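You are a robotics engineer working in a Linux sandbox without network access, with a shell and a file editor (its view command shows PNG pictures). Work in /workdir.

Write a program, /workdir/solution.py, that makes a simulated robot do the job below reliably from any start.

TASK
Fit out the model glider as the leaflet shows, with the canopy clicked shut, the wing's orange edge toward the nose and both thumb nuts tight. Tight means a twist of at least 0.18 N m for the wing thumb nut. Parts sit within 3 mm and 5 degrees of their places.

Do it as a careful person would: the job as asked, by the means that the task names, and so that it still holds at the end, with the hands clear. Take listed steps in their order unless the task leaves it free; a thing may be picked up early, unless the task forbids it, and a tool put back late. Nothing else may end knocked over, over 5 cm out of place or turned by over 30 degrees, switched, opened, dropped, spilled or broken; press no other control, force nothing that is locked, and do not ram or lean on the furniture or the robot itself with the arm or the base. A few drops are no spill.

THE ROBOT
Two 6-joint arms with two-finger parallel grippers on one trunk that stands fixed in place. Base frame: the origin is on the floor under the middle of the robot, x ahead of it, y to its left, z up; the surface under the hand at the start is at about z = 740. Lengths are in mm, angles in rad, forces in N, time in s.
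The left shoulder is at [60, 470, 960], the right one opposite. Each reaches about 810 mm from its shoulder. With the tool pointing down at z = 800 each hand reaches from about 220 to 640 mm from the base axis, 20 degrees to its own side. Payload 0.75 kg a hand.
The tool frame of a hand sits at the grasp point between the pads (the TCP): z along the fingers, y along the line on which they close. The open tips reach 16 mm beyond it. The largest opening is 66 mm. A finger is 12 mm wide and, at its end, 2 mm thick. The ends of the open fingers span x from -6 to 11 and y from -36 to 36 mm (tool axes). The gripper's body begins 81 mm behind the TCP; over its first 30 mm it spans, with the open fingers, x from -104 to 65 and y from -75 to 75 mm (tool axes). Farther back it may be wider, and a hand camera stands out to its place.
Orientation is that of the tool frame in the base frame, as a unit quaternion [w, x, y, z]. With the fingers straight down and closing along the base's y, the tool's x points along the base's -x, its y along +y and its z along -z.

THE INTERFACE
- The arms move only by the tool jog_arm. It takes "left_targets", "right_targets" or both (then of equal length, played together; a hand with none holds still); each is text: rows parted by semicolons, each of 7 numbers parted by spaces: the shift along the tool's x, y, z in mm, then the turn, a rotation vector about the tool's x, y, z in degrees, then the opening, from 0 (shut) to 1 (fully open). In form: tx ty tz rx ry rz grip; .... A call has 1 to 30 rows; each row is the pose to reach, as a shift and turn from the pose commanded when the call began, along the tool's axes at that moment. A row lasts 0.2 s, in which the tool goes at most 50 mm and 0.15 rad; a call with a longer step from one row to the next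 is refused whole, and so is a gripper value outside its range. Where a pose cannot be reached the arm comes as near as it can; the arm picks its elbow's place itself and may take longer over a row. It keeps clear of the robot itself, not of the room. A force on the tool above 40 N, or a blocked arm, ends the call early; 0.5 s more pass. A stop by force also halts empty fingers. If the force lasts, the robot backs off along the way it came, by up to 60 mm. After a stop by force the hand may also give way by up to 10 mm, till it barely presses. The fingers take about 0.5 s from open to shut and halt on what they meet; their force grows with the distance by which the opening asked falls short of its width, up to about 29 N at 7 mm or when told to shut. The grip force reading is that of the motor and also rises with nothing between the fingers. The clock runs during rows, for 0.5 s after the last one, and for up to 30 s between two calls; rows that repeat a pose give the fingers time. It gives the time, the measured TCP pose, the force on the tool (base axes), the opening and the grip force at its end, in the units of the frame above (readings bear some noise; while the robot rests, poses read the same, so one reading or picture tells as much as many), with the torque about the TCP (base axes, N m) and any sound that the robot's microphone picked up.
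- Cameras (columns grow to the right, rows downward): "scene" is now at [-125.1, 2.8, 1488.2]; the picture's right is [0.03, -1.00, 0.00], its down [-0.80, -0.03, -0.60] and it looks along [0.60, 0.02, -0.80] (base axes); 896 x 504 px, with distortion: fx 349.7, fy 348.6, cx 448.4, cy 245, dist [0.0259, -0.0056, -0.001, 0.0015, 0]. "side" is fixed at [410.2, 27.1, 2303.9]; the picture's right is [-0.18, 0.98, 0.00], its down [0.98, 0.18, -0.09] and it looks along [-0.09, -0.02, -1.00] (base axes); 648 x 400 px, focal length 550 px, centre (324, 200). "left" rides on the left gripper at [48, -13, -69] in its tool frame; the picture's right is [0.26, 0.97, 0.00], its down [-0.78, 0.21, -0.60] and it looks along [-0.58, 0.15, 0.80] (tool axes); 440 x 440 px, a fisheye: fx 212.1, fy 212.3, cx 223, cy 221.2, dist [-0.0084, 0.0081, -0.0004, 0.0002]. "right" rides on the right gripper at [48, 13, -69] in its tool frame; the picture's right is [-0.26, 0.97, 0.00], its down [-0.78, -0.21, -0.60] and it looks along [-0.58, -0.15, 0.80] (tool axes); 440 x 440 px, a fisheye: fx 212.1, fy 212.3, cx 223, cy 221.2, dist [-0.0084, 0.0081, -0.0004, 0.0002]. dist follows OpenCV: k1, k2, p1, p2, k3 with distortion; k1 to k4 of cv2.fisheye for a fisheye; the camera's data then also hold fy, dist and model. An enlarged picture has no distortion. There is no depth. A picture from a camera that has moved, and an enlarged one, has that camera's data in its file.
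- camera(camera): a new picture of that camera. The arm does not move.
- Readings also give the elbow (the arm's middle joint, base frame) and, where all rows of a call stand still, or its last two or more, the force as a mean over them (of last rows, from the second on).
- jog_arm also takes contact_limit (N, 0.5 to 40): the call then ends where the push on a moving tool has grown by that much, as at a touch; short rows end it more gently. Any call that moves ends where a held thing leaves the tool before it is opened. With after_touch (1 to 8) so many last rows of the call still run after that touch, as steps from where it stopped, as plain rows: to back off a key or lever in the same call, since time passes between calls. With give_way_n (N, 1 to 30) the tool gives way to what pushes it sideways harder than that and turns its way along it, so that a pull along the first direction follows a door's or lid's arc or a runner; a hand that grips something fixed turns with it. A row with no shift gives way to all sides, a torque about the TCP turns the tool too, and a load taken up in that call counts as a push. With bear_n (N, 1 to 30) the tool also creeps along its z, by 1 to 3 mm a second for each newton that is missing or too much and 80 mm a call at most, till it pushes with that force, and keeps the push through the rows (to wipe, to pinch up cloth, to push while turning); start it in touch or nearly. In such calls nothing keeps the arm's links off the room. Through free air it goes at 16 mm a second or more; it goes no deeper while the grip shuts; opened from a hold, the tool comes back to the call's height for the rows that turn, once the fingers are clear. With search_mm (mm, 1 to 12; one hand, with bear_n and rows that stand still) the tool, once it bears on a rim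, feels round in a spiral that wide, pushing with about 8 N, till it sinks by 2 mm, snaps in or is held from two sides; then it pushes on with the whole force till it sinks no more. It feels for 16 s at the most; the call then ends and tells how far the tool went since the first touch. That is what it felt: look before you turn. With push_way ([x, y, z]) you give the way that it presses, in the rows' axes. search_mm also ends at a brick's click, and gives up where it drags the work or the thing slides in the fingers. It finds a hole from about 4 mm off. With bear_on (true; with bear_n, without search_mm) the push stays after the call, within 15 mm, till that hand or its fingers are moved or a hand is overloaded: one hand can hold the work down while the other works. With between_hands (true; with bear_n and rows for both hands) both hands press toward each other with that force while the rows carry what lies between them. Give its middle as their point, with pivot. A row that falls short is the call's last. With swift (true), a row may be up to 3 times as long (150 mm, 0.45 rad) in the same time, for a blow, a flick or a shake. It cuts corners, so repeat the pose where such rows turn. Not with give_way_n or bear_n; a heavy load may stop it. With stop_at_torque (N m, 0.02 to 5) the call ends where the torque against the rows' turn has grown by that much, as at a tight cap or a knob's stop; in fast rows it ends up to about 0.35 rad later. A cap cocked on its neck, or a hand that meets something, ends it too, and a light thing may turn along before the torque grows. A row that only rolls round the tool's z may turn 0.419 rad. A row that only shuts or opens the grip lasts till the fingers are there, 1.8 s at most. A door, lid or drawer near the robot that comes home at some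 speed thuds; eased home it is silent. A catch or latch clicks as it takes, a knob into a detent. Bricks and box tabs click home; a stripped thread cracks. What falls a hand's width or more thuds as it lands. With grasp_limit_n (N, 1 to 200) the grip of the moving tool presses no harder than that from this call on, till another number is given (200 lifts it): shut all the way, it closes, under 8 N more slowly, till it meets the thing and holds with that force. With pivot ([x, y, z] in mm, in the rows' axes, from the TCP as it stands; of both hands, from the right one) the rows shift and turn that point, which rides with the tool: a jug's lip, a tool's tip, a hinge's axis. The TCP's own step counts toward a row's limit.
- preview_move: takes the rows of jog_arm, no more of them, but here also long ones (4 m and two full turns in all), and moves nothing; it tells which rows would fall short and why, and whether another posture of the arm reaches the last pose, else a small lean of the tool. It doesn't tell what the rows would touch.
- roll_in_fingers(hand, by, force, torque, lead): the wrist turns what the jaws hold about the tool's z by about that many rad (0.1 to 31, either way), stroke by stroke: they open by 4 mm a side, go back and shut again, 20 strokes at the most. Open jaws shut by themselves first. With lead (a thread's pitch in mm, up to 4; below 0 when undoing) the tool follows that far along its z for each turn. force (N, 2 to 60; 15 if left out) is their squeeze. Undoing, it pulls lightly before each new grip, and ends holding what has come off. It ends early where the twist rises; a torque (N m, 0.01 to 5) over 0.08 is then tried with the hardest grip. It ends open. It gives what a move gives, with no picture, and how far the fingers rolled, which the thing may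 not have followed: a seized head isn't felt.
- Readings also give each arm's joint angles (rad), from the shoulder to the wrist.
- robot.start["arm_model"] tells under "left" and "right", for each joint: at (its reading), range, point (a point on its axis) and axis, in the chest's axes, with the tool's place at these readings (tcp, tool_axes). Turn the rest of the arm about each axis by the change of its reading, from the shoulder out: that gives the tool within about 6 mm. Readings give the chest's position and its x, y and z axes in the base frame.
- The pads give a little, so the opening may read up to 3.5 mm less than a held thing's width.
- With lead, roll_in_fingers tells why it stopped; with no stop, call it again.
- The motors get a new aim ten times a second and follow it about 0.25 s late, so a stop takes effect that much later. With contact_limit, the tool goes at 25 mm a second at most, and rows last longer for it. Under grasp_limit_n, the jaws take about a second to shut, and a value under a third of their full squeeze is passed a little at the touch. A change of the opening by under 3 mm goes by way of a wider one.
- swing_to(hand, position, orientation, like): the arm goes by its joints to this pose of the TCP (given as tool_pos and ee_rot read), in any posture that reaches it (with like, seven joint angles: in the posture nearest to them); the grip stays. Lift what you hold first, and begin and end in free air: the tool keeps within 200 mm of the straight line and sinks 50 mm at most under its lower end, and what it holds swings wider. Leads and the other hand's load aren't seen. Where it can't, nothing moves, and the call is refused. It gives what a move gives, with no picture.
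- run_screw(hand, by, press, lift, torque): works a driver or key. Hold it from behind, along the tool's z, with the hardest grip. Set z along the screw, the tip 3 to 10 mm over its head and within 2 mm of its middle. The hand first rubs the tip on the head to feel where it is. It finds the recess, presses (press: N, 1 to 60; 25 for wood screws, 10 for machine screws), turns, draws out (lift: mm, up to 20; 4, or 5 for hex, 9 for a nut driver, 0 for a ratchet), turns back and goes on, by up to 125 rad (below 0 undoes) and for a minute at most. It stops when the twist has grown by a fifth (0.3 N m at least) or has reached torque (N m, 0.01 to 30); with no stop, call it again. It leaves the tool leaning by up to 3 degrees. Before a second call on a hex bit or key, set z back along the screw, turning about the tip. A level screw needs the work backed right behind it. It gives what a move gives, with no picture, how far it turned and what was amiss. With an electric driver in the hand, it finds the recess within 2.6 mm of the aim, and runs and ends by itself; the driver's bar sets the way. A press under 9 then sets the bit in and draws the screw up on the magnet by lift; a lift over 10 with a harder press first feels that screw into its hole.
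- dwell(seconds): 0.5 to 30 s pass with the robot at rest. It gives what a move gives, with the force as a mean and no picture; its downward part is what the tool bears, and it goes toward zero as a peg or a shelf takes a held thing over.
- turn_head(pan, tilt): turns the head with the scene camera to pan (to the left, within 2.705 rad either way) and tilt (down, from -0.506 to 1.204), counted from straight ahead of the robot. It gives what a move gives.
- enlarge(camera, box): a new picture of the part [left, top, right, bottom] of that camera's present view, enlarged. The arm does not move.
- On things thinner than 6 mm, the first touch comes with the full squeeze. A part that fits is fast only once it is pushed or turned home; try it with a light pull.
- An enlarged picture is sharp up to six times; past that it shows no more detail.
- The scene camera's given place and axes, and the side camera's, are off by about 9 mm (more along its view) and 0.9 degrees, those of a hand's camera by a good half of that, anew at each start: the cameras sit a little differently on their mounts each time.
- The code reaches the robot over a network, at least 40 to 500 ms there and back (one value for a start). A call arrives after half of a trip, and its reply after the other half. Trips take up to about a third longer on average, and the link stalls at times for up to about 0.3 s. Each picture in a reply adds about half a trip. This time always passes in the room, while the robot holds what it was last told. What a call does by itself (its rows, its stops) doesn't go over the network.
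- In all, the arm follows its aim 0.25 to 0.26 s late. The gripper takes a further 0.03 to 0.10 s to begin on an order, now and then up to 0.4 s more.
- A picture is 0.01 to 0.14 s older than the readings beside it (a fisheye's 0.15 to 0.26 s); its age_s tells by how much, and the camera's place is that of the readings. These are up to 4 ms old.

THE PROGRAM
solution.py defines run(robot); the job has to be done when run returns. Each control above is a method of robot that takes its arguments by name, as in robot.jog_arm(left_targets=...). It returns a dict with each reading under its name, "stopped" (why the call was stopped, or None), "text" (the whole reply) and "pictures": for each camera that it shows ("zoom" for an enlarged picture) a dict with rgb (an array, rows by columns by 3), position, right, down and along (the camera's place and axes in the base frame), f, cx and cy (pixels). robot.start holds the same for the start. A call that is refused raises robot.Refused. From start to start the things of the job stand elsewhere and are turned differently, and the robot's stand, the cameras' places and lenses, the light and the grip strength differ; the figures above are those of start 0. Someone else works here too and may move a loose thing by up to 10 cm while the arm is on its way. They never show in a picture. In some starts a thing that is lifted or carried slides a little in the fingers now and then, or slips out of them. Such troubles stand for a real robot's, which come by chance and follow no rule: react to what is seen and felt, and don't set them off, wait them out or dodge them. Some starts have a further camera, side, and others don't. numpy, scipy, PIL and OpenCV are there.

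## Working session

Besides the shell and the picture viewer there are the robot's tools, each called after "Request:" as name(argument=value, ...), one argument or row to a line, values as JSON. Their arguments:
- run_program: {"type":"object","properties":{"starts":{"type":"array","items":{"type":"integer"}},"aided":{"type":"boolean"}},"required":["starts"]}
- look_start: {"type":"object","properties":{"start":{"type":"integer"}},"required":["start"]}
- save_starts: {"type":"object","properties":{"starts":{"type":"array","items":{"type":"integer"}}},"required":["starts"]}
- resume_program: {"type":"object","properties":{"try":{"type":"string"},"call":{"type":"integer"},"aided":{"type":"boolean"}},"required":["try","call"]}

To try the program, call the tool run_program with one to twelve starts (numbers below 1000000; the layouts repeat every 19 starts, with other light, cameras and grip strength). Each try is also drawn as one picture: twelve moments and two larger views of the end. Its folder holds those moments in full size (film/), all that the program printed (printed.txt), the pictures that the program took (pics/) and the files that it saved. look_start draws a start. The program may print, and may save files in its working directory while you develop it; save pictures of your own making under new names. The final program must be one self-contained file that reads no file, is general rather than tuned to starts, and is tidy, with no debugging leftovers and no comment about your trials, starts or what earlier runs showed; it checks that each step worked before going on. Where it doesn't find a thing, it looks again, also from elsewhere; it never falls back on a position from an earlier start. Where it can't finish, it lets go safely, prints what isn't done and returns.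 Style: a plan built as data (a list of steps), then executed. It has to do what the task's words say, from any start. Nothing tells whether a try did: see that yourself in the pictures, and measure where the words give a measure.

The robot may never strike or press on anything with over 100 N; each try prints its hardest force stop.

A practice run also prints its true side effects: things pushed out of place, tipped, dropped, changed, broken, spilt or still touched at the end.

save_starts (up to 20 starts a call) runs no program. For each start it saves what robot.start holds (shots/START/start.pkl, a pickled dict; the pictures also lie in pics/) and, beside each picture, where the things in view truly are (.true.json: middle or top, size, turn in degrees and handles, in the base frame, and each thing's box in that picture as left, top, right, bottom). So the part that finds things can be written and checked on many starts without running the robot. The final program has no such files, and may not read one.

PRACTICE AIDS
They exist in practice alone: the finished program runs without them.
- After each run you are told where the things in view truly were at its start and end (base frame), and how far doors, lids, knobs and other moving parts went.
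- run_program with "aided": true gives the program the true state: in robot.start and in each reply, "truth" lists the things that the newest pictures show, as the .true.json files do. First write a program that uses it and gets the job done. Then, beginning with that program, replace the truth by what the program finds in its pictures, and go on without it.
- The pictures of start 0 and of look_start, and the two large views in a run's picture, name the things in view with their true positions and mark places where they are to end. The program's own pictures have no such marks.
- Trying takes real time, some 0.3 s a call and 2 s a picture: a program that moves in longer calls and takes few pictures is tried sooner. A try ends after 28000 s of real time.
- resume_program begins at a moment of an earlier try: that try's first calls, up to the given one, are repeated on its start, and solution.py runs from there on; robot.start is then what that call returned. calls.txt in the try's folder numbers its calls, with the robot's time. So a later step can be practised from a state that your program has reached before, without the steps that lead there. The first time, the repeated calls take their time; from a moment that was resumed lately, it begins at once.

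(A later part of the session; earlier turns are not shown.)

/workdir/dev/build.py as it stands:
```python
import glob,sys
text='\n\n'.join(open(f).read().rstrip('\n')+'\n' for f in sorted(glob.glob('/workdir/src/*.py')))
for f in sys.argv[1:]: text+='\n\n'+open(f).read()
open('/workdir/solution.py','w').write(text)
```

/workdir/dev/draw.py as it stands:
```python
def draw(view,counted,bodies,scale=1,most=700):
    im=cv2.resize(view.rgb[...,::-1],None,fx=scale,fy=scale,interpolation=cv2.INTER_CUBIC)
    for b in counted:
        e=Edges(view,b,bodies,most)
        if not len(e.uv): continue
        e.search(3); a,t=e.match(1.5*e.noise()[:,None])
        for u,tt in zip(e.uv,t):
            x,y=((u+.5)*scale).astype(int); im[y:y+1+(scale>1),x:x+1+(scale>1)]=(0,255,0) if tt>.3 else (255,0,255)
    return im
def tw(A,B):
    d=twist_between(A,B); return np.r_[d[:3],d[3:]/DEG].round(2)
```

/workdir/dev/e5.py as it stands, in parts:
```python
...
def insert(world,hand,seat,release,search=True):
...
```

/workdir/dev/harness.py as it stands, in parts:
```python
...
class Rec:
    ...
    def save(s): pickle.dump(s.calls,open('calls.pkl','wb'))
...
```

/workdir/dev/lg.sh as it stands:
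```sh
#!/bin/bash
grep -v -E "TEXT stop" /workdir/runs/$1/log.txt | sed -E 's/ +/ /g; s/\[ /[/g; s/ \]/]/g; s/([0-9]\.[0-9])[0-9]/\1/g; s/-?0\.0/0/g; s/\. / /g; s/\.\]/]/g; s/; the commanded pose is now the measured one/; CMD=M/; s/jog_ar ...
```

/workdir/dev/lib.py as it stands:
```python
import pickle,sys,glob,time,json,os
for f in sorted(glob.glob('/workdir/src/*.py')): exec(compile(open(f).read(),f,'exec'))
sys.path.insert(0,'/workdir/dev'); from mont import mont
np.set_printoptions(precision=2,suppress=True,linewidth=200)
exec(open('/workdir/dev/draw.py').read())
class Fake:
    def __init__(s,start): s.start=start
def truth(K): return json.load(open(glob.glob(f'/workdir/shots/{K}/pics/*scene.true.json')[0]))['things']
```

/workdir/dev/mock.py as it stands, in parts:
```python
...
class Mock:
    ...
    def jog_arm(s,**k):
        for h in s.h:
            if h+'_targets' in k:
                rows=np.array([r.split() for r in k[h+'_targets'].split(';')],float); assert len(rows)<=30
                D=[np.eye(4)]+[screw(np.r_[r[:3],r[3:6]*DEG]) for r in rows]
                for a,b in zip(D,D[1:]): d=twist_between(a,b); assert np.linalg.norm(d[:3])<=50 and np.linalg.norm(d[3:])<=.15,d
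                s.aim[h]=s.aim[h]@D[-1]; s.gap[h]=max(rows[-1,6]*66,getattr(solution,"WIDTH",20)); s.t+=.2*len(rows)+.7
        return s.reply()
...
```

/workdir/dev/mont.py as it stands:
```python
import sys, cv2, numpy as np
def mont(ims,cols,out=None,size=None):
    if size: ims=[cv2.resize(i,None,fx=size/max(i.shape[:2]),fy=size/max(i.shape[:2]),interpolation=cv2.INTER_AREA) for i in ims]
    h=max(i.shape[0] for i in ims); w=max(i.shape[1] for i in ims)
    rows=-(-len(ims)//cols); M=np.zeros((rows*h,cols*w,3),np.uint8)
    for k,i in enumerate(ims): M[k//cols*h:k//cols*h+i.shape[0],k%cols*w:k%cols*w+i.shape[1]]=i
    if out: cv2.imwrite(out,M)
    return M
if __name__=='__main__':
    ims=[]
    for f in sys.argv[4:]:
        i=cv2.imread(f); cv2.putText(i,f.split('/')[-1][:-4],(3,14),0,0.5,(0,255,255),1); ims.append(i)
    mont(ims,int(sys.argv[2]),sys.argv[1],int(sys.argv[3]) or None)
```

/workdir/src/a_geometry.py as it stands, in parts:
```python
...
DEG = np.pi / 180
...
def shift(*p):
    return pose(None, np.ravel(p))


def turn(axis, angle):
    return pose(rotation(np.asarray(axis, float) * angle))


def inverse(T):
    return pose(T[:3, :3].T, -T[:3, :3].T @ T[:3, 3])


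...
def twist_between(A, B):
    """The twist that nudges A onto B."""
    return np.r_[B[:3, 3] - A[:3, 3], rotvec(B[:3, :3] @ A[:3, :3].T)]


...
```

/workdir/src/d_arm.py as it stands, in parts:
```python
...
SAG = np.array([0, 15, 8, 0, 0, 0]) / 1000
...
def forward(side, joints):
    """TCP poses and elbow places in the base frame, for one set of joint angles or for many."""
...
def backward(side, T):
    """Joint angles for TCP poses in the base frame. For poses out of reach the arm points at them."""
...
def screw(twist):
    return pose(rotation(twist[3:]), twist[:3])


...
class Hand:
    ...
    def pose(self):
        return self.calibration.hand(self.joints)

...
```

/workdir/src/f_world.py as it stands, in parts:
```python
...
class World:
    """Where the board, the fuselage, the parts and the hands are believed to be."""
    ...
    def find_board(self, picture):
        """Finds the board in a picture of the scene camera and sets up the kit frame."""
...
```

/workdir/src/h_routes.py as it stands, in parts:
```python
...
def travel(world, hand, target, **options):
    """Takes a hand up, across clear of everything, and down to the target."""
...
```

View /workdir/start0/pics/000_scene.png

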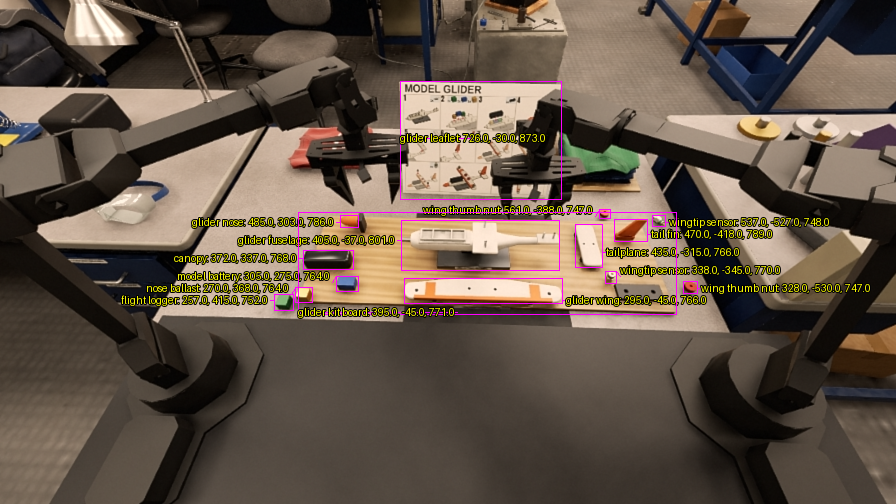

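```bash
cd /workdir; dev/lg.sh 009_start8 | cut -c1-220 | head -150
```

```text
[0 0] fingers 0.7
[0 0] look l d [-1.1 -5.4 4.7 -3.1 2.0 -0.1] fus [-0.6 -2.5 0.1] sup 0.4
[0 0] fingers 0.6
[0 0] look r d [2.6 2.7 -0.8 1.2 0.3 1.3] fus [-1.3 -0.4 0.2] sup 0.5
[2 5] look l d [-0.3 3.2 -0.3 -0.3 0.5 0.2] fus [-0.9 -1.3 0] sup 0.5
[5 8] fingers 0.5 [-5.6 -6.1 13.1 -0.8 0.3 -2.2]
[5 8] look l d [-4.7 0.5 2.7 0.9 0 -0.7] fus [-1.0 -1.4 0.1] sup 0.1
[7 13] look r d [0.9 -0.5 1.0 0.3 0.5 -0.4] fus [-0.7 -0.3 0.1] sup 0.5
[10 17] fingers 0.3 [1.7 0.4 0.3 0 0 0]
[10 17] look r d [1.7 -1.0 2.3 0.3 0.1 -0.1] fus [-0.7 0.2 0.1] sup 0.6
[10 17] ===== ballast
[10 17] route 0.4 left [-0.1 0 -0.9] 26
[13 23] look l d [1.5 -1.9 -0.6 -0.1 -0.1 -0.3] fus [-0.7 0.2 0.1] sup 0
[13 23] refine ballast [-0.5 -2.7 0 1.2 -0.4 1.2] 0.3
[16 28] at grasp [0.8 -0.2 0.3 0.1 0 -0.8] [5.6 -2.3 -5.3]
[17 29] gap 25.5 of 26 [1.1 0.1 0.2 -0.1 0.1 -0.9] [4.9 -1.2 -1.4]
[18 30] lifted 25.5 [-0.3 1.5 -6.9]
[21 36] look l d [2.1 1.1 4.8 -0.1 -0.8 -0.3] fus [-0.2 0 -0.1] sup 0.1 hold [-0.5 0.1 -0.7 5.3 0.9 0.4] 0.2
[21 36] seen [-0.9 1.0 17.3 5.4 0 0]
[25 41] settled [-1 0 11.6 0.1 0.4 -0.2] [-0.6 -0.6 -5.3]
[26 41] look l d [0.9 1.2 0.8 0.4 -0.1 -0.2] fus [-0.2 -0.3 -0.2] sup 0.2 hold [-0.6 0.3 -0.9 2.5 0.4 0] 0.3
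[26 41] seen [-2.3 0.3 11.7 2.8 0.6 -0.3]
[30 46] settled [0.9 -0.5 11.5 -0.2 -0.1 0] [2.4 -4.3 0.9]
[31 49] down [0.8 1.1 3.4 0 -0.3 0.1] [-3.4 4.4 3.4]
[32 49] look l d [0.4 0.4 0.9 0 0 -0.1] fus [-1.2 -1.5 -0.7] sup 0.2 hold [-0.1 -1.4 -1.9 -1.6 -0.5 -0.4] 0.2
[32 49] seen [-0.4 0 2.5 -1.7 -0.8 0]
[33 51] push [1.1 1.3 2.2 -1.5 -0.8 0] [-2.5 4.2 7]
[34 53] push [1.1 1.2 2.1 -1.5 -0.8 0] [-2.5 4 10.2]
[38 56] look l d [-0.3 0.3 0.6 0.1 0 -0.2] fus [0.8 -0.1 1.1] sup 0.2
[38 56] RESULT ballast [-1.1 0.4 2.4 -0.7 1.1 -1.1] 0.4
[38 56] ===== battery
[38 56] route 1.2 left [0 0.2 -0.9] 26
[40 60] look l d [4.9 0.7 0.7 0 -0.3 -0.7] fus [0.7 -0.1 1.1] sup 0
[40 60] refine battery [-1.2 -1.4 0 0 0 -0.1] 0.4
[43 65] at grasp [-0.9 0.4 0.5 -0.4 0.3 -0.3] [-3.1 2.6 3.2]
[44 66] gap 25.1 of 26 [-0.8 0.8 0.5 -0.2 0.2 -0.4] [-3.8 2.1 1.5]
[45 67] lifted 25.1 [0.6 0.7 -6.9]
[48 75] look l d [-0.2 0 0.6 0.3 -0.3 -0.7] fus [1.3 0 1.0] sup 0.1 hold [0.2 -4.6 -6.3 -9.4 -0.3 0.7] 0.2
[48 75] seen [-3.4 -2.7 8.3 -8.8 -0.1 0.1]
[52 81] settled [3.2 -0.6 13.0 0 -0.5 0.1] [6.1 -5.6 -3.5]
[53 81] look l d [-1.5 1.1 0.1 0.4 0.3 -0.3] fus [1.7 -0.2 0.9] sup 0.1 hold [2.7 2.2 -2.6 3.2 -4.0 -0.2] 0.4
[53 81] seen [3.4 4.5 11.3 3.5 -4.4 -0.3]
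[57 87] settled [0.1 0 8.7 0 0 0.2] [8.1 -6.9 -0.7]
[58 90] down [-2.0 1.5 -0.7 0.2 0.6 0.1] [-2.3 1 1.6]
[59 90] look l d [1.3 0 1.7 0 -0.4 -0.2] fus [2.7 -0.9 0.3] sup 0.1 hold [2.9 3 0.3 6.4 -1.4 -0.2] 0.7
[59 90] seen [-0.6 7.1 1.1 6.6 -1.3 0.2]
[60 92] push [0.9 4.8 0.7 6.4 -1.4 0.2] [-0.8 0.5 4.2]
[61 93] push [3.1 5.7 -4.3 6.4 -1.3 0.5] [-2.8 2.8 3.3]
[65 97] look l d [-0.5 -0.6 0.8 0 0 -0.1] fus [2.1 1.9 0.4] sup 0.2
[65 97] RESULT battery [0.8 3.6 -8.4 1.0 -2.9 -0.2] 0.7
[65 97] ===== logger
[65 97] route 0.1 left [-0 -0 -1] 26
[67 104] look l d [0 2.3 2.0 0.3 0.3 -0.9] fus [1.5 2.1 0.6] sup 0.1
[67 104] refine logger [-5.3 0.9 -0.3 -0.4 0.1 -1.1] 0.4
[70 109] at grasp [2.6 -1.4 1.8 0 -0.2 -0.1] [6.2 -2.9 -4.6]
[71 110] gap 25.1 of 26 [2.7 -2.6 1.6 -0.3 -0.2 -0.2] [4.8 -2.2 -1.3]
[72 111] lifted 25.1 [0 -0.1 -5.5]
[75 120] look l d [-1.3 -0.2 0.1 0 0.1 -0.1] fus [1.9 2.0 0.3] sup 0.1 hold [0.2 1.3 -4.5 -3.2 -1.0 0.5] 0.3
[75 120] seen [-4.9 2.6 7.0 -2.9 -0.3 0.4]
[79 125] settled [2.0 0.8 13.9 0.2 -0.2 -0.3] [-2.8 2.5 -3.8]
[80 125] look l d [0 0 -0.3 0 0.1 -0.1] fus [1.7 2.0 0.1] sup 0.1 hold [2.6 2.9 -3.0 1.6 -3.0 -0.3] 0.4
[80 125] seen [3.5 5.3 10.7 1.9 -2.9 -0.7]
[84 131] settled [-2.8 0.1 9.1 0.2 0.3 -0.3] [4.7 -4.8 -1.4]
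[85 134] down [-0.1 2.1 -0.4 0.3 0.1 0] [-2.3 1.9 2.1]
[86 134] look l d [0.4 -0.4 1.6 -0.1 0 -0.1] fus [1.2 2.0 -0.2] sup 0.2 hold [0 1.8 -1.5 2.2 1.1 0.2] 0.3
[86 134] seen [-0.8 5.4 -0.4 2.5 1.3 0.5]
[87 136] push [0.5 3.2 -2.2 2.4 1.2 0.6] [0.1 -0.8 3.4]
[91 140] look l d [-0.5 -0.5 1.0 -0.1 0.1 -0.2] fus [1.0 0.8 0] sup 0.1
[91 140] RESULT logger [-0.6 -0.5 -5.4 0 1.7 1.7] 0.4
[91 140] ===== canopy
[91 140] route 0 left [0 -0 -1] 40
[93 146] look l d [2.8 -0.1 1.8 0 -0.6 -0.1] fus [1.0 0.8 0] sup 0
[93 146] refine canopy [3.6 0.6 -1.5 1.7 3.7 1.8] 0.5
[94 148] at grasp [0 0.1 -0.2 -0.3 0 0] [-1.6 2.1 8.7]
[95 150] gap 39.6 of 40 [1.1 0.2 1.6 -0.1 -0.2 0] [-0.1 1 5.5]
[96 151] lifted 39.6 [-1.5 -0.6 -6.2]
[99 157] look l d [-0.7 0.3 0.9 0.1 0 -0.3] fus [1.5 1.0 -0.1] sup 0.2 hold [2.0 0.2 1.2 -1.2 1.5 -1.0] 0.6
[99 157] seen [0.5 4.2 13.8 -0.6 1.9 -1.4]
[103 163] settled [-0.4 0 12.1 -0.1 0.2 0.4] [2.4 -2.1 -5]
[104 163] look l d [-0.2 0.3 0.2 0.1 0 -0.1] fus [1.7 0.9 -0.1] sup 0.2 hold [0 -0.2 1.1 -1.4 -0.5 -0] 0.6
[104 163] seen [-1.9 1.9 13.6 -1.6 -0.1 0.2]
[108 169] settled [0 -0.7 12.3 0 0.4 -0.1] [4.1 -2.6 -2.4]
[109 173] down [0.3 1.2 3.3 0.1 -0.2 0.1] [-0.2 1.8 4.4]
[110 173] look l d [-0.4 0.2 0 0 0 -0.1] fus [2.2 0.9 0.1] sup 0.3 hold [0 -0.6 2.0 -3.0 -0.5 0.2] 0.6
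[110 173] seen [-1.0 2.9 5.5 -2.8 -0.6 -0.1]
[111 191] TEXT the left tool went since the first touch: [-0.6, 0, -1.8]
[111 191] searched [-0.6 0.9 2.4 -2.7 -0.3 -0.2] [-0.2 1.4 8.4]
[112 191] look l d [-0.1 0 0.2 -0 0 0] fus [2.8 3.0 1.6] sup 0.2 hold [0 -0.2 0.6 -1.3 -0.2 1.3] 0.6
[112 191] seen [0.1 0.2 3.5 -4.1 -0.5 -0.4]
[113 193] push [1.3 -1.8 3.1 -4.1 -0.7 -0.3] [-0.6 -0.2 14.2]
[114 194] push [1.6 -1.9 3.0 -4.2 -0.8 -0.4] [-2 0.6 17.8]
[115 195] push [1.7 -2.2 3.3 -4.4 -0.9 -0.4] [-2.5 1 20.3]
[119 199] look l d [-0.3 -0.2 0.8 0 0.1 0] fus [2.7 3.8 1.7] sup 0.2
[119 199] RESULT canopy [0.5 1.1 -3.0 4.5 -0.8 0.2] 0.9
[122 204] press 8 [0 -1.8 2.9] [4 -5.2 -1.8]
[123 206] press 5 [-0.5 0 2.6] [1.5 -3.3 -1.1]
[124 208] press 2 [0.2 -0.6 2.5] [-11.6 10.2 2.8]
[125 210] press -1 [0.4 -1 2.1] [1.2 -3.3 12.2]
[126 211] press -4 [0.5 -0.9 2.1] [-0.9 -1 14.8]
[127 212] press -7 [0.5 -0.8 1.9] [-1.7 0.8 15.8]
[128 214] TEXT heard: snap
[128 214] press -10 [0.2 0.8 -2.1] [-2.8 1.5 16.6]
[129 215] press -13 [0.4 0.8 -2.2] [-2.9 3.2 19.7]
[130 217] press -16 [0.6 0.7 -2.3] [-9.9 12.3 20]
[131 218] press -19 [0.7 0.6 -2.3] [-9.8 11.6 23.1]
[132 218] look l d [-0.8 0.1 0.1 0 0.1 -0.1] fus [3.6 3.7 1.6] sup 0.2
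[133 220] TEXT heard: pop
[135 222] look l d [-0.2 -0.4 1.8 -0.1 0.1 0] fus [4.0 3.4 2.2] sup 0.3
[135 222] ===== nose
[135 222] route 0 left [0 0 -1] 32
[137 225] look l d [-0.7 -0.1 1.2 0 0.1 0] fus [4.0 3.4 2.2] sup 0
[137 225] refine nose [0.5 8.1 -1.5 -0.4 0 0.6] 0.6
[140 229] at grasp [0.7 0.4 1.2 -0.1 -0.1 -0.3] [1.4 0.1 -5.3]
[141 231] gap 28.1 of 32 [0.9 0.4 0.2 -0.4 -0.3 -0.1] [-0.4 1.2 -0.9]
[142 232] pull 4 [-0.5 -0.6 -1.2 -0.6 0 -0.3] [3.4 -3.2 0.3]
[143 234] pull 10 [-0.5 2.9 -1.1 -0.6 0 -1.1] [5.5 -5.2 0.3]
[144 235] pull 30 [1.6 32.1 -1.1 -0.1 -0.1 -0.2] [3.2 -3.1 0.5]
[145 237] lifted 28.1 [0.8 -1 -5.3]
[148 241] look l d [0.9 0.3 0.9 0.1 -0.3 -0.4] fus [4.9 3.1 1.8] sup 0.1 hold [2.7 -0.3 -1.8 0.5 0.7 0.6] 0.6
[148 241] seen [0.9 32.5 -1.0 0.3 0.2 0.4]
[152 246] settled [-1.7 27.2 -0.2 0 0 0.2] [6.3 -6.9 -3.8]
[153 246] look l d [0.2 0 0.4 0 0 0] fus [5.0 2.9 1.7] sup 0.1 hold [0.1 0 0 -0 -0.5 0.2] 0.6
[153 246] seen [-2.7 29.3 0.1 0 -0.5 0.4]
[157 251] settled [0.1 26.3 0.7 -0.3 -0.1 0.1] [7.4 -5.2 -2.8]
[158 254] down [3.9 26.8 -1.7 0.4 -0.4 0.4] [-7.3 10 2.9]
[159 254] look l d [0.1 -0.1 0 0 0 0] fus [4.3 3.4 0.9] sup 0.2 hold [0 0 0 0 -0.3 0.1] 0.6
[159 254] seen [1.5 28.1 -1.7 0.4 -0.7 1.3]
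[160 261] STOPPED row 3 (left hand): it sank and bears again, or is held from two sides; CMD=M
[160 261] TEXT the left tool went since the first touch: [-3.5, -13.8, 0.2]
[160 261] searched [-0.8 12.4 -2.0 0.9 -0.5 1.9] [-5.3 10.6 1]
[161 261] look l d [0.1 0.1 0.1 0 0 -0.1] fus [5.6 3.8 1.5] sup 0 hold [0 -0 -0 0 -0.4 0] 0.6
[161 261] seen [-1.2 14.0 -2.0 1.0 -0.9 1.3]
[162 263] push [-0.5 12.1 -1.9 1.0 -0.9 1.3] [-4.1 4.2 -0.6]
[163 264] push [-0.2 12.2 -1.2 1.2 -0.8 1.6] [-6.2 7.3 0.8]
[164 266] push [0.2 12.2 -1.3 1.4 -0.6 1.7] [-7.5 10.3 1.9]
[165 267] push [0.9 12.3 -1.8 1.6 -0.5 1.8] [-8.8 12.3 2.6]
[166 268] push [2.4 11.4 -2.9 1.8 -0.5 2.0] [-8.4 13 3]
[167 270] push [3.6 9.9 -3.6 1.9 -0.6 2.3] [-7.2 12.6 2.2]
[171 274] look l d [-0.2 -0.4 0 0 0 -0.1] fus [4.4 7.2 2.8] sup 0.3
[171 274] RESULT nose [1.7 0.1 -0.4 0 0.1 -0.1] 0.1
[174 280] wall 629.8 615.8 14.9
```

```bash
cd /workdir; ls runs/009_start8 runs/009_start8/film; ls w | head -80; cat runs/009_start8/calls.txt | head -20
```

```text
runs/009_start8:
calls.pkl
calls.txt
ck
film
film.png
log.txt
pics
printed.txt
solution.py

runs/009_start8/film:
00_0s.png
01_23s.png
02_39s.png
03_56s.png
04_80s.png
05_97s.png
06_110s.png
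07_134s.png
08_165s.png
09_212s.png
10_249s.png
11_280s.png
a1.py
a2.py
all.png
b2.py
b3.py
ba.pkl
ba2.pkl
ba3.pkl
cams.pkl
k1.py
m.png
m2.png
1 4.7 s jog_arm
2 4.9 s camera
3 8.4 s jog_arm
4 8.6 s camera
5 8.9 s enlarge
6 13.1 s jog_arm
7 13.3 s camera
8 17.0 s jog_arm
9 17.2 s camera
10 17.6 s enlarge
11 20.5 s jog_arm
12 23.0 s jog_arm
13 23.2 s camera
14 25.2 s jog_arm
15 26.4 s jog_arm
16 27.5 s jog_arm
17 28.6 s jog_arm
18 30.0 s jog_arm
19 34.0 s jog_arm
20 35.5 s jog_arm
```

```bash
cd /workdir; python3 dev/mont.py w/m.png 3 600 runs/009_start8/ck/look0021.jpg runs/009_start8/ck/look0048.jpg runs/009_start8/ck/look0059.jpg runs/009_start8/ck/look0104.jpg runs/009_start8/ck/look0132.jpg runs/009_start8/ck/look0153.jpg
```

```text
(no output)
```

View /workdir/w/m.png

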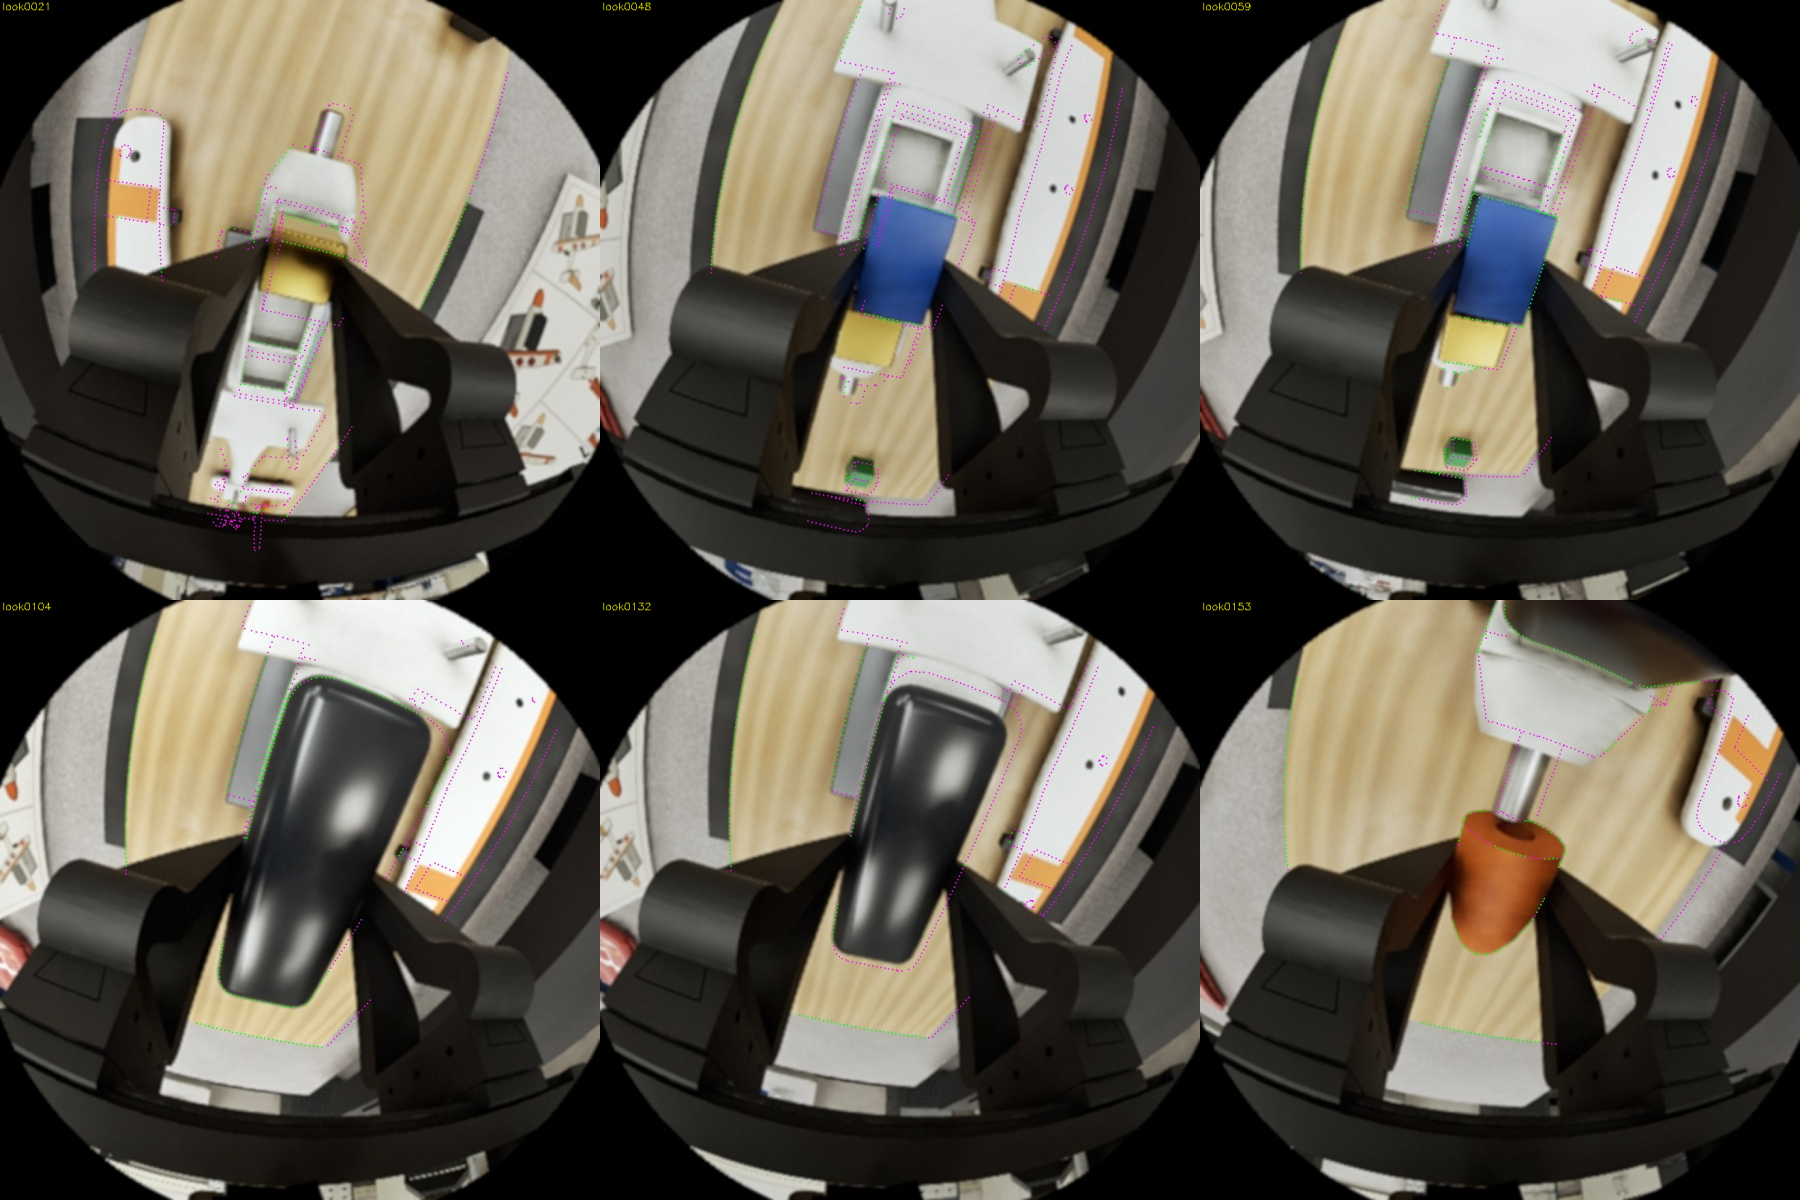

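```bash
cd /workdir; cat > w/j1.py <<'EOF'
import sys; sys.path.insert(0,'/workdir/dev')
from lib import *
def load(run,side):
    K=int(run.split('start')[-1])
    calls=pickle.load(open(f'/workdir/runs/{run}/calls.pkl','rb'))
    out=[]; aim=None
    for n,tool,k,r in calls:
        if side+'_tool_pos' not in r: continue
        T=pose(Rotation.from_quat(np.roll(r[side+'_ee_rot'],-1)).as_matrix(),r[side+'_tool_pos'])
        out.append(dict(n=n,tool=tool,k=k,r=r,T=T,q=backward(side,T),W=np.r_[r.get(side+'_mean force',r[side+'_wrist_force']),r[side+'_wrist_torque']]))
    return out
def jac(side,q):
    T=forward(side,q)[0]
    return np.array([twist_between(T,forward(side,q+d)[0])/1e-6*np.r_[1e-3,1e-3,1e-3,1,1,1] for d in np.eye(6)*1e-6]).T
if __name__=='__main__':
    run,side=sys.argv[1:3]
    D=load(run,side); aim=None
    print(D[0]['r']['text'])
    for d in D[:int(sys.argv[3])]:
        if aim is None:
            aim=forward(side,d['q']-SAG)[0]
        elif side+'_targets' in d['k']:
            r=np.array(d['k'][side+'_targets'].split(';')[-1].split(),float); aim=aim@screw(np.r_[r[:3],r[3:6]*DEG])
        else: continue
        if d['r']['stopped']: aim=d['T']
        qc=backward(side,aim); tau=-jac(side,d['q']).T@d['W']
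        if 'prev' in dir():
            print(d['n'],len(d['k'][side+'_targets'].split(';')),'dc',((qc-prev[0])*1e3).round(0),'dq',((d['q']-prev[1])*1e3).round(1),'lead',((qc-d['q'])*1e3).round(1),'tau',tau.round(2))
        prev=qc,d['q']
EOF
python3 w/j1.py 009_start8 left 50 | sed -E 's/ +/ /g; s/\[ /[/g; s/\. / /g'
```

```text
t: 4.7
left_tool_pos: [363.6, 152.5, 951.7]
left_ee_rot: [-0.146, 0.558, 0.807, 0.13]
left_wrist_force: [1.0, -0.5, 2.5]
left_wrist_torque: [0.11, 0.06, -0.11]
left_finger_gap: 65.9
left_grip_force: 0.1
left_joint angles: [0.883, 0.562, 0.0, 1.162, -0.169, 1.772, -0.33]
left_elbow: [192.9, 307.1, 1182.1]
right_tool_pos: [270.1, -102.4, 1079.3]
right_ee_rot: [-0.004, -0.003, 1.0, -0.009]
right_wrist_force: [0.3, -0.4, 0.1]
right_wrist_torque: [0.04, 0.02, 0.03]
right_finger_gap: 65.9
right_grip_force: 0.0
right_joint angles: [1.052, 0.244, 0.0, 1.183, -0.002, 1.733, 1.045]
right_elbow: [125.0, -356.9, 1237.1]
left joints allow a turn about the tool's z of: [2.618, -3.316]
chest position: [-0.2, -0.0, 960.1]
chest axes: [[1.0, 0.0, 0.0], [0.0, 1.0, 0.0], [0.0, 0.0, 1.0]]
head pan, tilt: [0.143, 0.948]
3 12 dc [-357 -666 1074 -73 -959 972.] dq [-348.5 -677.3 1077.1 -79.6 -950.7 982.2] lead [-8.2 -4 -10.7 7 -8.4 -9.9] tau [-0.27 1.29 1.4 0.07 0.17 0.06]
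12 8 dc [-12 224 134 268 -16 -268.] dq [-15.8 221.1 137.8 262.9 -24 -250.1] lead [-4.5 -0.7 -14.6 11.8 -0.8 -28.1] tau [-0.01 1.19 1.45 -0.13 0.21 -0.12]
14 4 dc [31 125 19 -18 -141 56.] dq [26.5 131.3 22.3 -10.1 -154.5 39.8] lead [0.2 -6.7 -17.6 4.4 12.6 -12 ] tau [0.1 1.06 0.72 0.05 -0 -0.02]
15 2 dc [-15 3 -21 -15 16 18.] dq [-10 8.2 -15.2 -9.6 18.8 6.1] lead [-4.3 -11.9 -23.9 -1.4 9.8 0 ] tau [-0.29 -0.34 -2.16 -0.05 -1.03 0.08]
16 2 dc [13 -21 23 11 -13 -0.] dq [1.5 -6.7 12.7 7.3 -12.5 7.5] lead [6.9 -26.1 -13.7 2 9.2 -7.6] tau [0.1 -0.34 2 0.23 1.2 0.12]
17 1 dc [0 0 0 0 0 0.] dq [4.9 -0.4 0.1 -6 0.5 12 ] lead [1.9 -25.7 -13.8 8 8.7 -19.6] tau [0.27 0.58 2.1 0.22 1.04 0.09]
18 3 dc [6 -131 -32 -15 146 26.] dq [7 -133.5 -20.6 -9.2 147.5 15.4] lead [1.3 -23.1 -25.3 2.2 7.3 -9.3] tau [0.18 -1.72 -1.4 0.2 0.12 0.1 ]
19 15 dc [287 510 -1111 -143 591 -1191.] dq [282.3 497.2 -1100.6 -135.9 590.9 -1181.9] lead [6.5 -10.4 -35.5 -4.7 7.4 -18.5] tau [0.64 -1.24 -3.71 -0.13 -2.36 -0.08]
20 4 dc [-11 23 46 -2 -57 3.] dq [-2.4 22.4 30.1 -7 -56.4 -0.9] lead [-2.4 -10.1 -20.1 0.7 6.3 -14.6] tau [-0.36 0.8 0.69 -0.2 0.11 -0.11]
22 2 dc [-26 -60 96 74 -123 -44.] dq [-31.5 -40.7 91.1 72.6 -120.7 -49 ] lead [3.2 -29.1 -14.7 1.9 4.1 -9.9] tau [0.16 0.61 3.52 0.21 2.35 -0.08]
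23 2 dc [15 -3 -16 -15 7 15.] dq [6.2 0.1 0.8 -12.7 -2.2 4 ] lead [11.7 -32.5 -31.1 -0.8 13.3 1.1] tau [0.1 -1.5 0.84 0.09 1.38 0.1 ]
24 2 dc [-11 -3 -2 14 4 -1.] dq [-1.1 -1.7 -2 6.9 5.8 7.2] lead [2 -34.1 -31.4 6.5 12 -7.2] tau [-0.3 -1.16 1.49 0.12 1.59 0.17]
25 2 dc [-0 -2 -0 -1 -1 -20.] dq [-0.2 1.2 -4.3 2 6.5 -14.1] lead [2.2 -37.1 -27.2 3.1 4.1 -13.4] tau [-0.26 -2.43 -1.29 -0.31 0.17 -0.16]
27 4 dc [-17 -16 63 36 -71 -18.] dq [-15.5 -11.1 43.2 29.8 -67.9 -18 ] lead [1.1 -41.8 -7.9 9.4 1.4 -13.4] tau [-0.15 -0.22 3.6 0.11 2.74 -0.02]
28 2 dc [13 -16 6 1 -1 -0.] dq [-0.5 -18 14.3 4.2 -10.6 -7.7] lead [14.2 -39.5 -16.3 5.9 11.2 -5.9] tau [0.63 -0.4 3.85 0.3 3.02 -0.03]
29 2 dc [3 18 -23 -12 15 19.] dq [10.5 1.5 -11.5 -3.7 22.6 11.2] lead [7.2 -23.4 -28.2 -2.6 4 2.2] tau [0.73 -1.54 -2.67 0.24 -1.27 0.12]
30 2 dc [-17 1 17 0 -17 -16.] dq [-8.3 -1.6 2.6 1.7 -15.4 -5.8] lead [-1.2 -21.2 -13.8 -4.3 2.2 -8 ] tau [-0.6 0.77 1.64 -0.27 0.81 -0.08]
31 11 dc [12 24 8 -0 -13 10.] dq [0.5 8.8 13.7 -7.2 -20.2 6.1] lead [10.5 -6.4 -19.5 2.6 9.5 -3.9] tau [0.35 1.29 -0.65 0.17 -0.87 0.03]
33 3 dc [-0 4 4 -0 -8 0.] dq [-0.1 0.4 -0.3 -0 -0.1 -0.1] lead [10.5 -2.7 -15.4 2.4 1.8 -3.4] tau [0.58 2.93 0.39 0.29 -0.91 0.05]
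34 3 dc [-0 4 4 -0 -8 0.] dq [0 0 0 0 0 0.] lead [10.2 1.4 -11.8 2.2 -6 -3.1] tau [0.53 4.22 1.05 0.3 -1.12 0.01]
35 1 dc [0 0 0 0 0 0.] dq [0.9 12.6 4.6 -0.4 -13.1 1.9] lead [9.4 -11.2 -16.3 2.6 7.1 -5.1] tau [0.3 2.02 1.01 0.22 -0.17 0.06]
36 4 dc [-1 -68 -67 2 106 -10.] dq [0 -38.5 -62.9 -1.3 113.3 -5.9] lead [7.9 -40.2 -20.4 5.8 0.1 -9.5] tau [0.18 -2.04 -0.83 -0.05 0.33 -0.09]
37 1 dc [0 0 0 0 0 0.] dq [0.9 -3.7 0.6 2.2 -0.9 -1.3] lead [7 -36.5 -21 3.6 1 -8.2] tau [-0.11 -1.91 -0.4 -0.09 0.5 -0.08]
39 11 dc [-329 -444 1106 -287 -442 95.] dq [-320.8 -474.3 1093 -283.6 -439.3 100.1] lead [-1 -6.5 -7.6 0.1 -1.4 -13.6] tau [0.12 0.9 1.11 0.34 0.02 0.08]
41 4 dc [19 140 29 -56 -153 97.] dq [21.3 145.2 27.5 -59.3 -149.6 102.6] lead [-3.7 -11.6 -6.3 3 -4.4 -18.9] tau [0.24 0.89 0.65 0.34 -0.22 0.07]
42 2 dc [-21 -17 4 -2 -4 -25.] dq [-20.2 -6.8 10.5 -0.1 -14.4 -28.6] lead [-4.5 -22.2 -12.6 1.5 6.1 -14.9] tau [-0.23 -0.05 1.9 -0.03 1.1 -0.11]
43 2 dc [18 19 -21 -3 16 28.] dq [14.5 9.7 -9.9 -13.7 11.8 38.7] lead [-1.1 -12.5 -23.5 12.4 10.2 -25.7] tau [0.26 0.07 -1.43 0.07 -0.78 0.08]
44 1 dc [0 0 0 0 0 0.] dq [-0.5 -0.1 -0.6 3.9 0.1 -2.7] lead [-0.6 -12.4 -22.9 8.5 10 -22.9] tau [0.27 -0.38 -1.78 -0.17 -0.81 -0.07]
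45 3 dc [9 -163 -22 68 150 -83.] dq [4.2 -153 -21.9 73 154.1 -86.6] lead [3.7 -22.5 -22.8 3.8 6.3 -18.9] tau [0.2 -1.3 -0.71 -0.06 0.41 -0.06]
46 27 dc [263 446 -981 532 223 2906.] dq [259.4 436.1 -999.4 528.4 235.7 2894.1] lead [7.9 -13 -4.8 7.4 -6.5 -7.2] tau [-0.15 0.92 0.63 0.01 0.02 0.08]
47 3 dc [-4 27 24 5 -52 -17.] dq [0.5 26.7 30.8 6.1 -54.8 -7.4] lead [3.3 -12.3 -11.7 6.6 -3.3 -16.4] tau [-0.2 1.4 1.14 -0.15 0.21 -0.04]
49 4 dc [50 65 -163 -159 186 142.] dq [44.6 65 -141.3 -149.8 174.3 121.6] lead [8.5 -12.4 -33.1 -2.6 8.7 3.9] tau [0.37 -1.34 -3.38 0.26 -1.95 0.11]
50 2 dc [-11 -20 -2 -2 -0 1.] dq [0.1 1.6 -2.3 -9 -1.5 15 ] lead [-2.3 -33.5 -33 4.7 9.9 -10.2] tau [-0.18 -1.02 0.66 -0.05 0.86 0.09]
51 2 dc [-1 -6 0 15 1 -26.] dq [-1.6 -2.1 -0.5 17.9 3.1 -28.4] lead [-1.9 -37.5 -32.4 2.1 8.3 -7.8] tau [-0.38 -2.23 -0.35 -0.1 0.61 -0.07]
52 2 dc [10 -4 1 -20 -7 26.] dq [-0.3 -1.5 -7.5 -17.9 -3.3 18.2] lead [8.6 -40 -24.2 0.2 4.6 -0.3] tau [0.15 -1.11 1.44 0.07 1.48 0.09]
54 5 dc [-46 41 -15 114 23 -79.] dq [-35.3 11.4 -8.9 107.8 17.1 -64 ] lead [-2.6 -9.9 -30.7 6.9 10.5 -15.1] tau [-0.24 -0.42 -2.33 0.06 -1.69 -0.07]
55 2 dc [-1 -18 16 -2 1 -4.] dq [-2.7 -0.2 2.8 0.1 -0.3 -3 ] lead [-0.7 -27.5 -17.4 5.1 11.5 -16.4] tau [-0.55 0.8 2.56 -0.37 1.68 -0.1 ]
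56 2 dc [12 -2 -16 -2 1 -1.] dq [4.2 1.8 -3.6 -0.4 6 -6.4] lead [6.6 -31.5 -29.5 3.6 6.7 -11.5] tau [0.05 -1.42 -0.94 0.02 -0.16 -0.1 ]
57 2 dc [-12 -4 17 -1 -10 17.] dq [-2.1 -0.4 2 -1.8 -6.2 9.4] lead [-3.2 -35.2 -14.7 4 3.3 -4.3] tau [0.42 0.59 3.03 0.11 2.03 0.11]
58 13 dc [2 32 8 5 -13 -16.] dq [-1.3 11 14.1 5.1 -14.3 -8.7] lead [-0.3 -14.3 -20.4 4 4.3 -11.5] tau [-0.38 0.63 -0.24 -0.17 -0.4 -0.1 ]
60 3 dc [-0 4 4 1 -8 -1.] dq [-0.9 -0.5 3.2 2.7 -6.5 -2.7] lead [0.5 -10.1 -19.5 1.8 3 -10.3] tau [-0.04 1.93 0.8 -0.19 -0.25 -0.1 ]
61 3 dc [-0 4 4 1 -8 -1.] dq [-3.9 9.9 0.4 0.7 -10 0.1] lead [4.2 -16.1 -15.9 1.6 5.3 -11.8] tau [0.09 1.09 -0.49 -0.07 -0.89 -0.12]
62 1 dc [0 0 0 0 0 0.] dq [-0.2 1.6 -0.9 2.3 0.1 -9.8] lead [4.5 -17.8 -15 -0.7 5.2 -2 ] tau [-0.16 1.26 0.83 -0.12 0.02 -0.07]
63 4 dc [-6 -56 -73 -9 108 25.] dq [0.1 -41 -50.7 -10.4 97.8 25.2] lead [-2.1 -33.2 -37.5 0.4 15.4 -2.7] tau [0.17 -2.09 -0.84 0.16 0.34 0.1 ]
64 1 dc [0 0 0 0 0 0.] dq [-1 -1.2 -5 -0.4 8.2 0.1] lead [-1.1 -32 -32.5 0.9 7.1 -2.8] tau [-0.26 -2.25 -1.35 0.08 0.03 0.08]
66 28 dc [-369 -302 859 -162 -487 -3671.] dq [-376.2 -326.7 829.4 -170.2 -473.9 -3653.2] lead [5.8 -7.7 -2.8 8.9 -5.7 -20.7] tau [0.26 1.04 0.64 0.17 -0.12 0.01]
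```

```bash
cd /workdir; cat > dev/e6.py <<'EOF'
def run(robot):
    robot=Rec(robot); world=World(robot); world.find_board(robot.start['pictures']['scene'])
    L,R=world.hands.values()
    travel(world,L,shift(0,130,170)@turn(Z,-90*DEG)@turn(Y,np.pi),rest=1)
    travel(world,R,shift(30,-100,170)@turn(Z,20*DEG)@turn(Y,np.pi-15*DEG),rest=1)
    def jog(tag,rows,**k):
        t='; '.join(' '.join('%.3f'%v for v in list(r)+[0]*(6-len(r))+[1]) for r in rows)
        robot.jog_arm(left_targets=t,right_targets=t,**k); robot.calls[-1][2]['tag']=tag
    for i in range(4): jog('zero',[(0,0,0)])
    for ax in range(3):
        e=np.eye(3)[ax]
        for s in (1,-1):
            for i in range(9): jog('step%d'%ax,[s*e*1.0])
    for i in range(6): jog('updown',[(0,0,-10),(0,0,-10),(0,0,-5),(0,0,0)])
    for i in range(6): jog('updownslow',[(0,0,-10),(0,0,-10)]+[(0,0,-z) for z in range(9,-1,-1)])
    for i in range(6):
        jog('kick',[np.random.randn(3)*8]); 
        jog('dither',[np.array([1,1,1,.15,.15,.15])*a*(-1)**k for k,a in enumerate([8,7,6,5,4,3,2,1,0])])
    for i in range(8): jog('descend',[(0,0,1),(0,0,2),(0,0,3)])
    for i in range(3): robot.dwell(seconds=2)
    robot.save()
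EOF
python3 dev/build.py dev/harness.py dev/e6.py
```

```text
(no output)
```

Request:
run_program(
  starts=[0,8],
)

```text
start 0: the program ran to its end; ended at 124 s after 95 calls; force stops 0; side effects: none; picture: runs/010_start0/film.png
truly, at the start (base frame, mm): glider fuselage middle [405.0, -37.0, 801.0], turned -90.0 degrees; nose ballast middle [270.0, 368.0, 764.0], turned -4.0 degrees; model battery middle [305.0, 275.0, 764.0], turned -90.0 degrees; flight logger middle [257.0, 415.0, 752.0], turned -2.0 degrees; glider wing middle [295.0, -45.0, 766.0], turned 0.0 degrees; wingtip sensor middle [537.0, -527.0, 748.0], turned -58.0 degrees; wingtip sensor middle [338.0, -345.0, 770.0], turned 101.0 degrees; tailplane middle [435.0, -315.0, 766.0], turned -90.0 degrees; tail fin middle [470.0, -418.0, 789.0], turned -90.0 degrees; glider nose middle [485.0, 303.0, 786.0], turned 89.0 degrees; canopy middle [372.0, 337.0, 768.0], turned 92.0 degrees; wing thumb nut middle [328.0, -530.0, 747.0], turned -116.0 degrees; wing thumb nut middle [561.0, -388.0, 747.0], turned 29.0 degrees; glider kit board middle [395.0, -45.0, 771.0], turned -90.0 degrees; glider leaflet middle [726.0, -30.0, 873.0], turned -92.0 degrees
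truly, at the end (base frame, mm): glider fuselage middle [405.0, -37.0, 801.0], turned -90.0 degrees; nose ballast middle [270.0, 368.0, 764.0], turned -4.0 degrees; model battery middle [305.0, 275.0, 764.0], turned -90.0 degrees; flight logger middle [257.0, 415.0, 752.0], turned -2.0 degrees; glider wing middle [295.0, -45.0, 766.0], turned 0.0 degrees; wingtip sensor middle [537.0, -527.0, 748.0], turned -58.0 degrees; wingtip sensor middle [338.0, -345.0, 770.0], turned 101.0 degrees; tailplane middle [435.0, -315.0, 766.0], turned -90.0 degrees; tail fin middle [470.0, -418.0, 789.0], turned -90.0 degrees; glider nose middle [485.0, 303.0, 786.0], turned 89.0 degrees; canopy middle [372.0, 337.0, 768.0], turned 92.0 degrees; wing thumb nut middle [328.0, -530.0, 747.0], turned -116.0 degrees; wing thumb nut middle [561.0, -388.0, 747.0], turned 29.0 degrees; glider kit board middle [395.0, -45.0, 771.0], turned -90.0 degrees; glider leaflet middle [726.0, -30.0, 873.0], turned -92.0 degrees

start 8: the program ran to its end; ended at 130 s after 95 calls; force stops 0; side effects: none; picture: runs/010_start8/film.png
truly, at the start (base frame, mm): glider fuselage middle [405.0, 13.0, 801.0], turned -90.0 degrees; nose ballast middle [264.0, 341.0, 764.0], turned 175.0 degrees; model battery middle [262.0, 422.0, 764.0], turned 100.0 degrees; flight logger middle [365.0, 359.0, 764.0], turned -100.0 degrees; glider wing middle [295.0, 5.0, 766.0], turned 0.0 degrees; wingtip sensor middle [319.0, -444.0, 758.0], turned -121.0 degrees; wingtip sensor middle [433.0, -391.0, 770.0], turned 149.0 degrees; tailplane middle [435.0, -265.0, 766.0], turned -90.0 degrees; tail fin middle [470.0, -368.0, 789.0], turned -90.0 degrees; glider nose middle [485.0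, 353.0, 786.0], turned 89.0 degrees; canopy middle [391.0, 477.0, 756.0], turned -14.0 degrees; wing thumb nut middle [296.0, -281.0, 759.0], turned 169.0 degrees; wing thumb nut middle [405.0, -486.0, 747.0], turned 118.0 degrees; glider kit board middle [395.0, 5.0, 771.0], turned -90.0 degrees
truly, at the end (base frame, mm): glider fuselage middle [405.0, 13.0, 801.0], turned -90.0 degrees; nose ballast middle [264.0, 341.0, 764.0], turned 175.0 degrees; model battery middle [262.0, 422.0, 764.0], turned 100.0 degrees; flight logger middle [365.0, 359.0, 764.0], turned -100.0 degrees; glider wing middle [295.0, 5.0, 766.0], turned 0.0 degrees; wingtip sensor middle [319.0, -444.0, 758.0], turned -121.0 degrees; wingtip sensor middle [433.0, -391.0, 770.0], turned 149.0 degrees; tailplane middle [435.0, -265.0, 766.0], turned -90.0 degrees; tail fin middle [470.0, -368.0, 789.0], turned -90.0 degrees; glider nose middle [485.0, 353.0, 786.0], turned 89.0 degrees; canopy middle [391.0, 477.0, 756.0], turned -14.0 degrees; wing thumb nut middle [296.0, -281.0, 759.0], turned 169.0 degrees; wing thumb nut middle [405.0, -486.0, 747.0], turned 118.0 degrees; glider kit board middle [395.0, 5.0, 771.0], turned -90.0 degrees; glider leaflet middle [727.0, 50.0, 873.0], turned -94.0 degrees
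```

```bash
cd /workdir; cat > w/j2.py <<'EOF'
import sys; sys.path.insert(0,'/workdir/w')
from j1 import *
import matplotlib; matplotlib.use('Agg'); import matplotlib.pyplot as plt
fig,ax=plt.subplots(9,2,figsize=(18,16),sharex=True)
for c,(run,side) in enumerate([('010_start0','left'),('010_start8','right')]):
    D=[d for d in load(run,side) if 'tag' in d['k'] or d['tool']=='dwell']; aim=D[0]['T']; A=[]
    for d in D:
        if side+'_targets' in d['k']:
            r=np.array(d['k'][side+'_targets'].split(';')[-1].split(),float); aim=aim@screw(np.r_[r[:3],r[3:6]*DEG])
        A.append(aim)
    A=np.array(A); qc=backward(side,A); q=np.array([d['q'] for d in D]); P=np.array([d['T'] for d in D])
    for j in range(6): ax[j,c].plot((qc[:,j]-qc[0,j])*1e3,'.-'); ax[j,c].plot((q[:,j]-q[0,j])*1e3,'.-'); ax[j,c].grid()
    I=inverse(A[0])
    for j in range(3): ax[6+j,c].plot((I@A)[:,j,3],'.-'); ax[6+j,c].plot((I@P)[:,j,3],'.-'); ax[6+j,c].grid()
plt.tight_layout(); plt.savefig('/workdir/w/m.png',dpi=90)
EOF
python3 w/j2.py
```

```text
Traceback (most recent call last):
  File "/workdir/w/j2.py", line 3, in <module>
    import matplotlib; matplotlib.use('Agg'); import matplotlib.pyplot as plt
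    ^^^^^^^^^^^^^^^^^
ModuleNotFoundError: No module named 'matplotlib'
```

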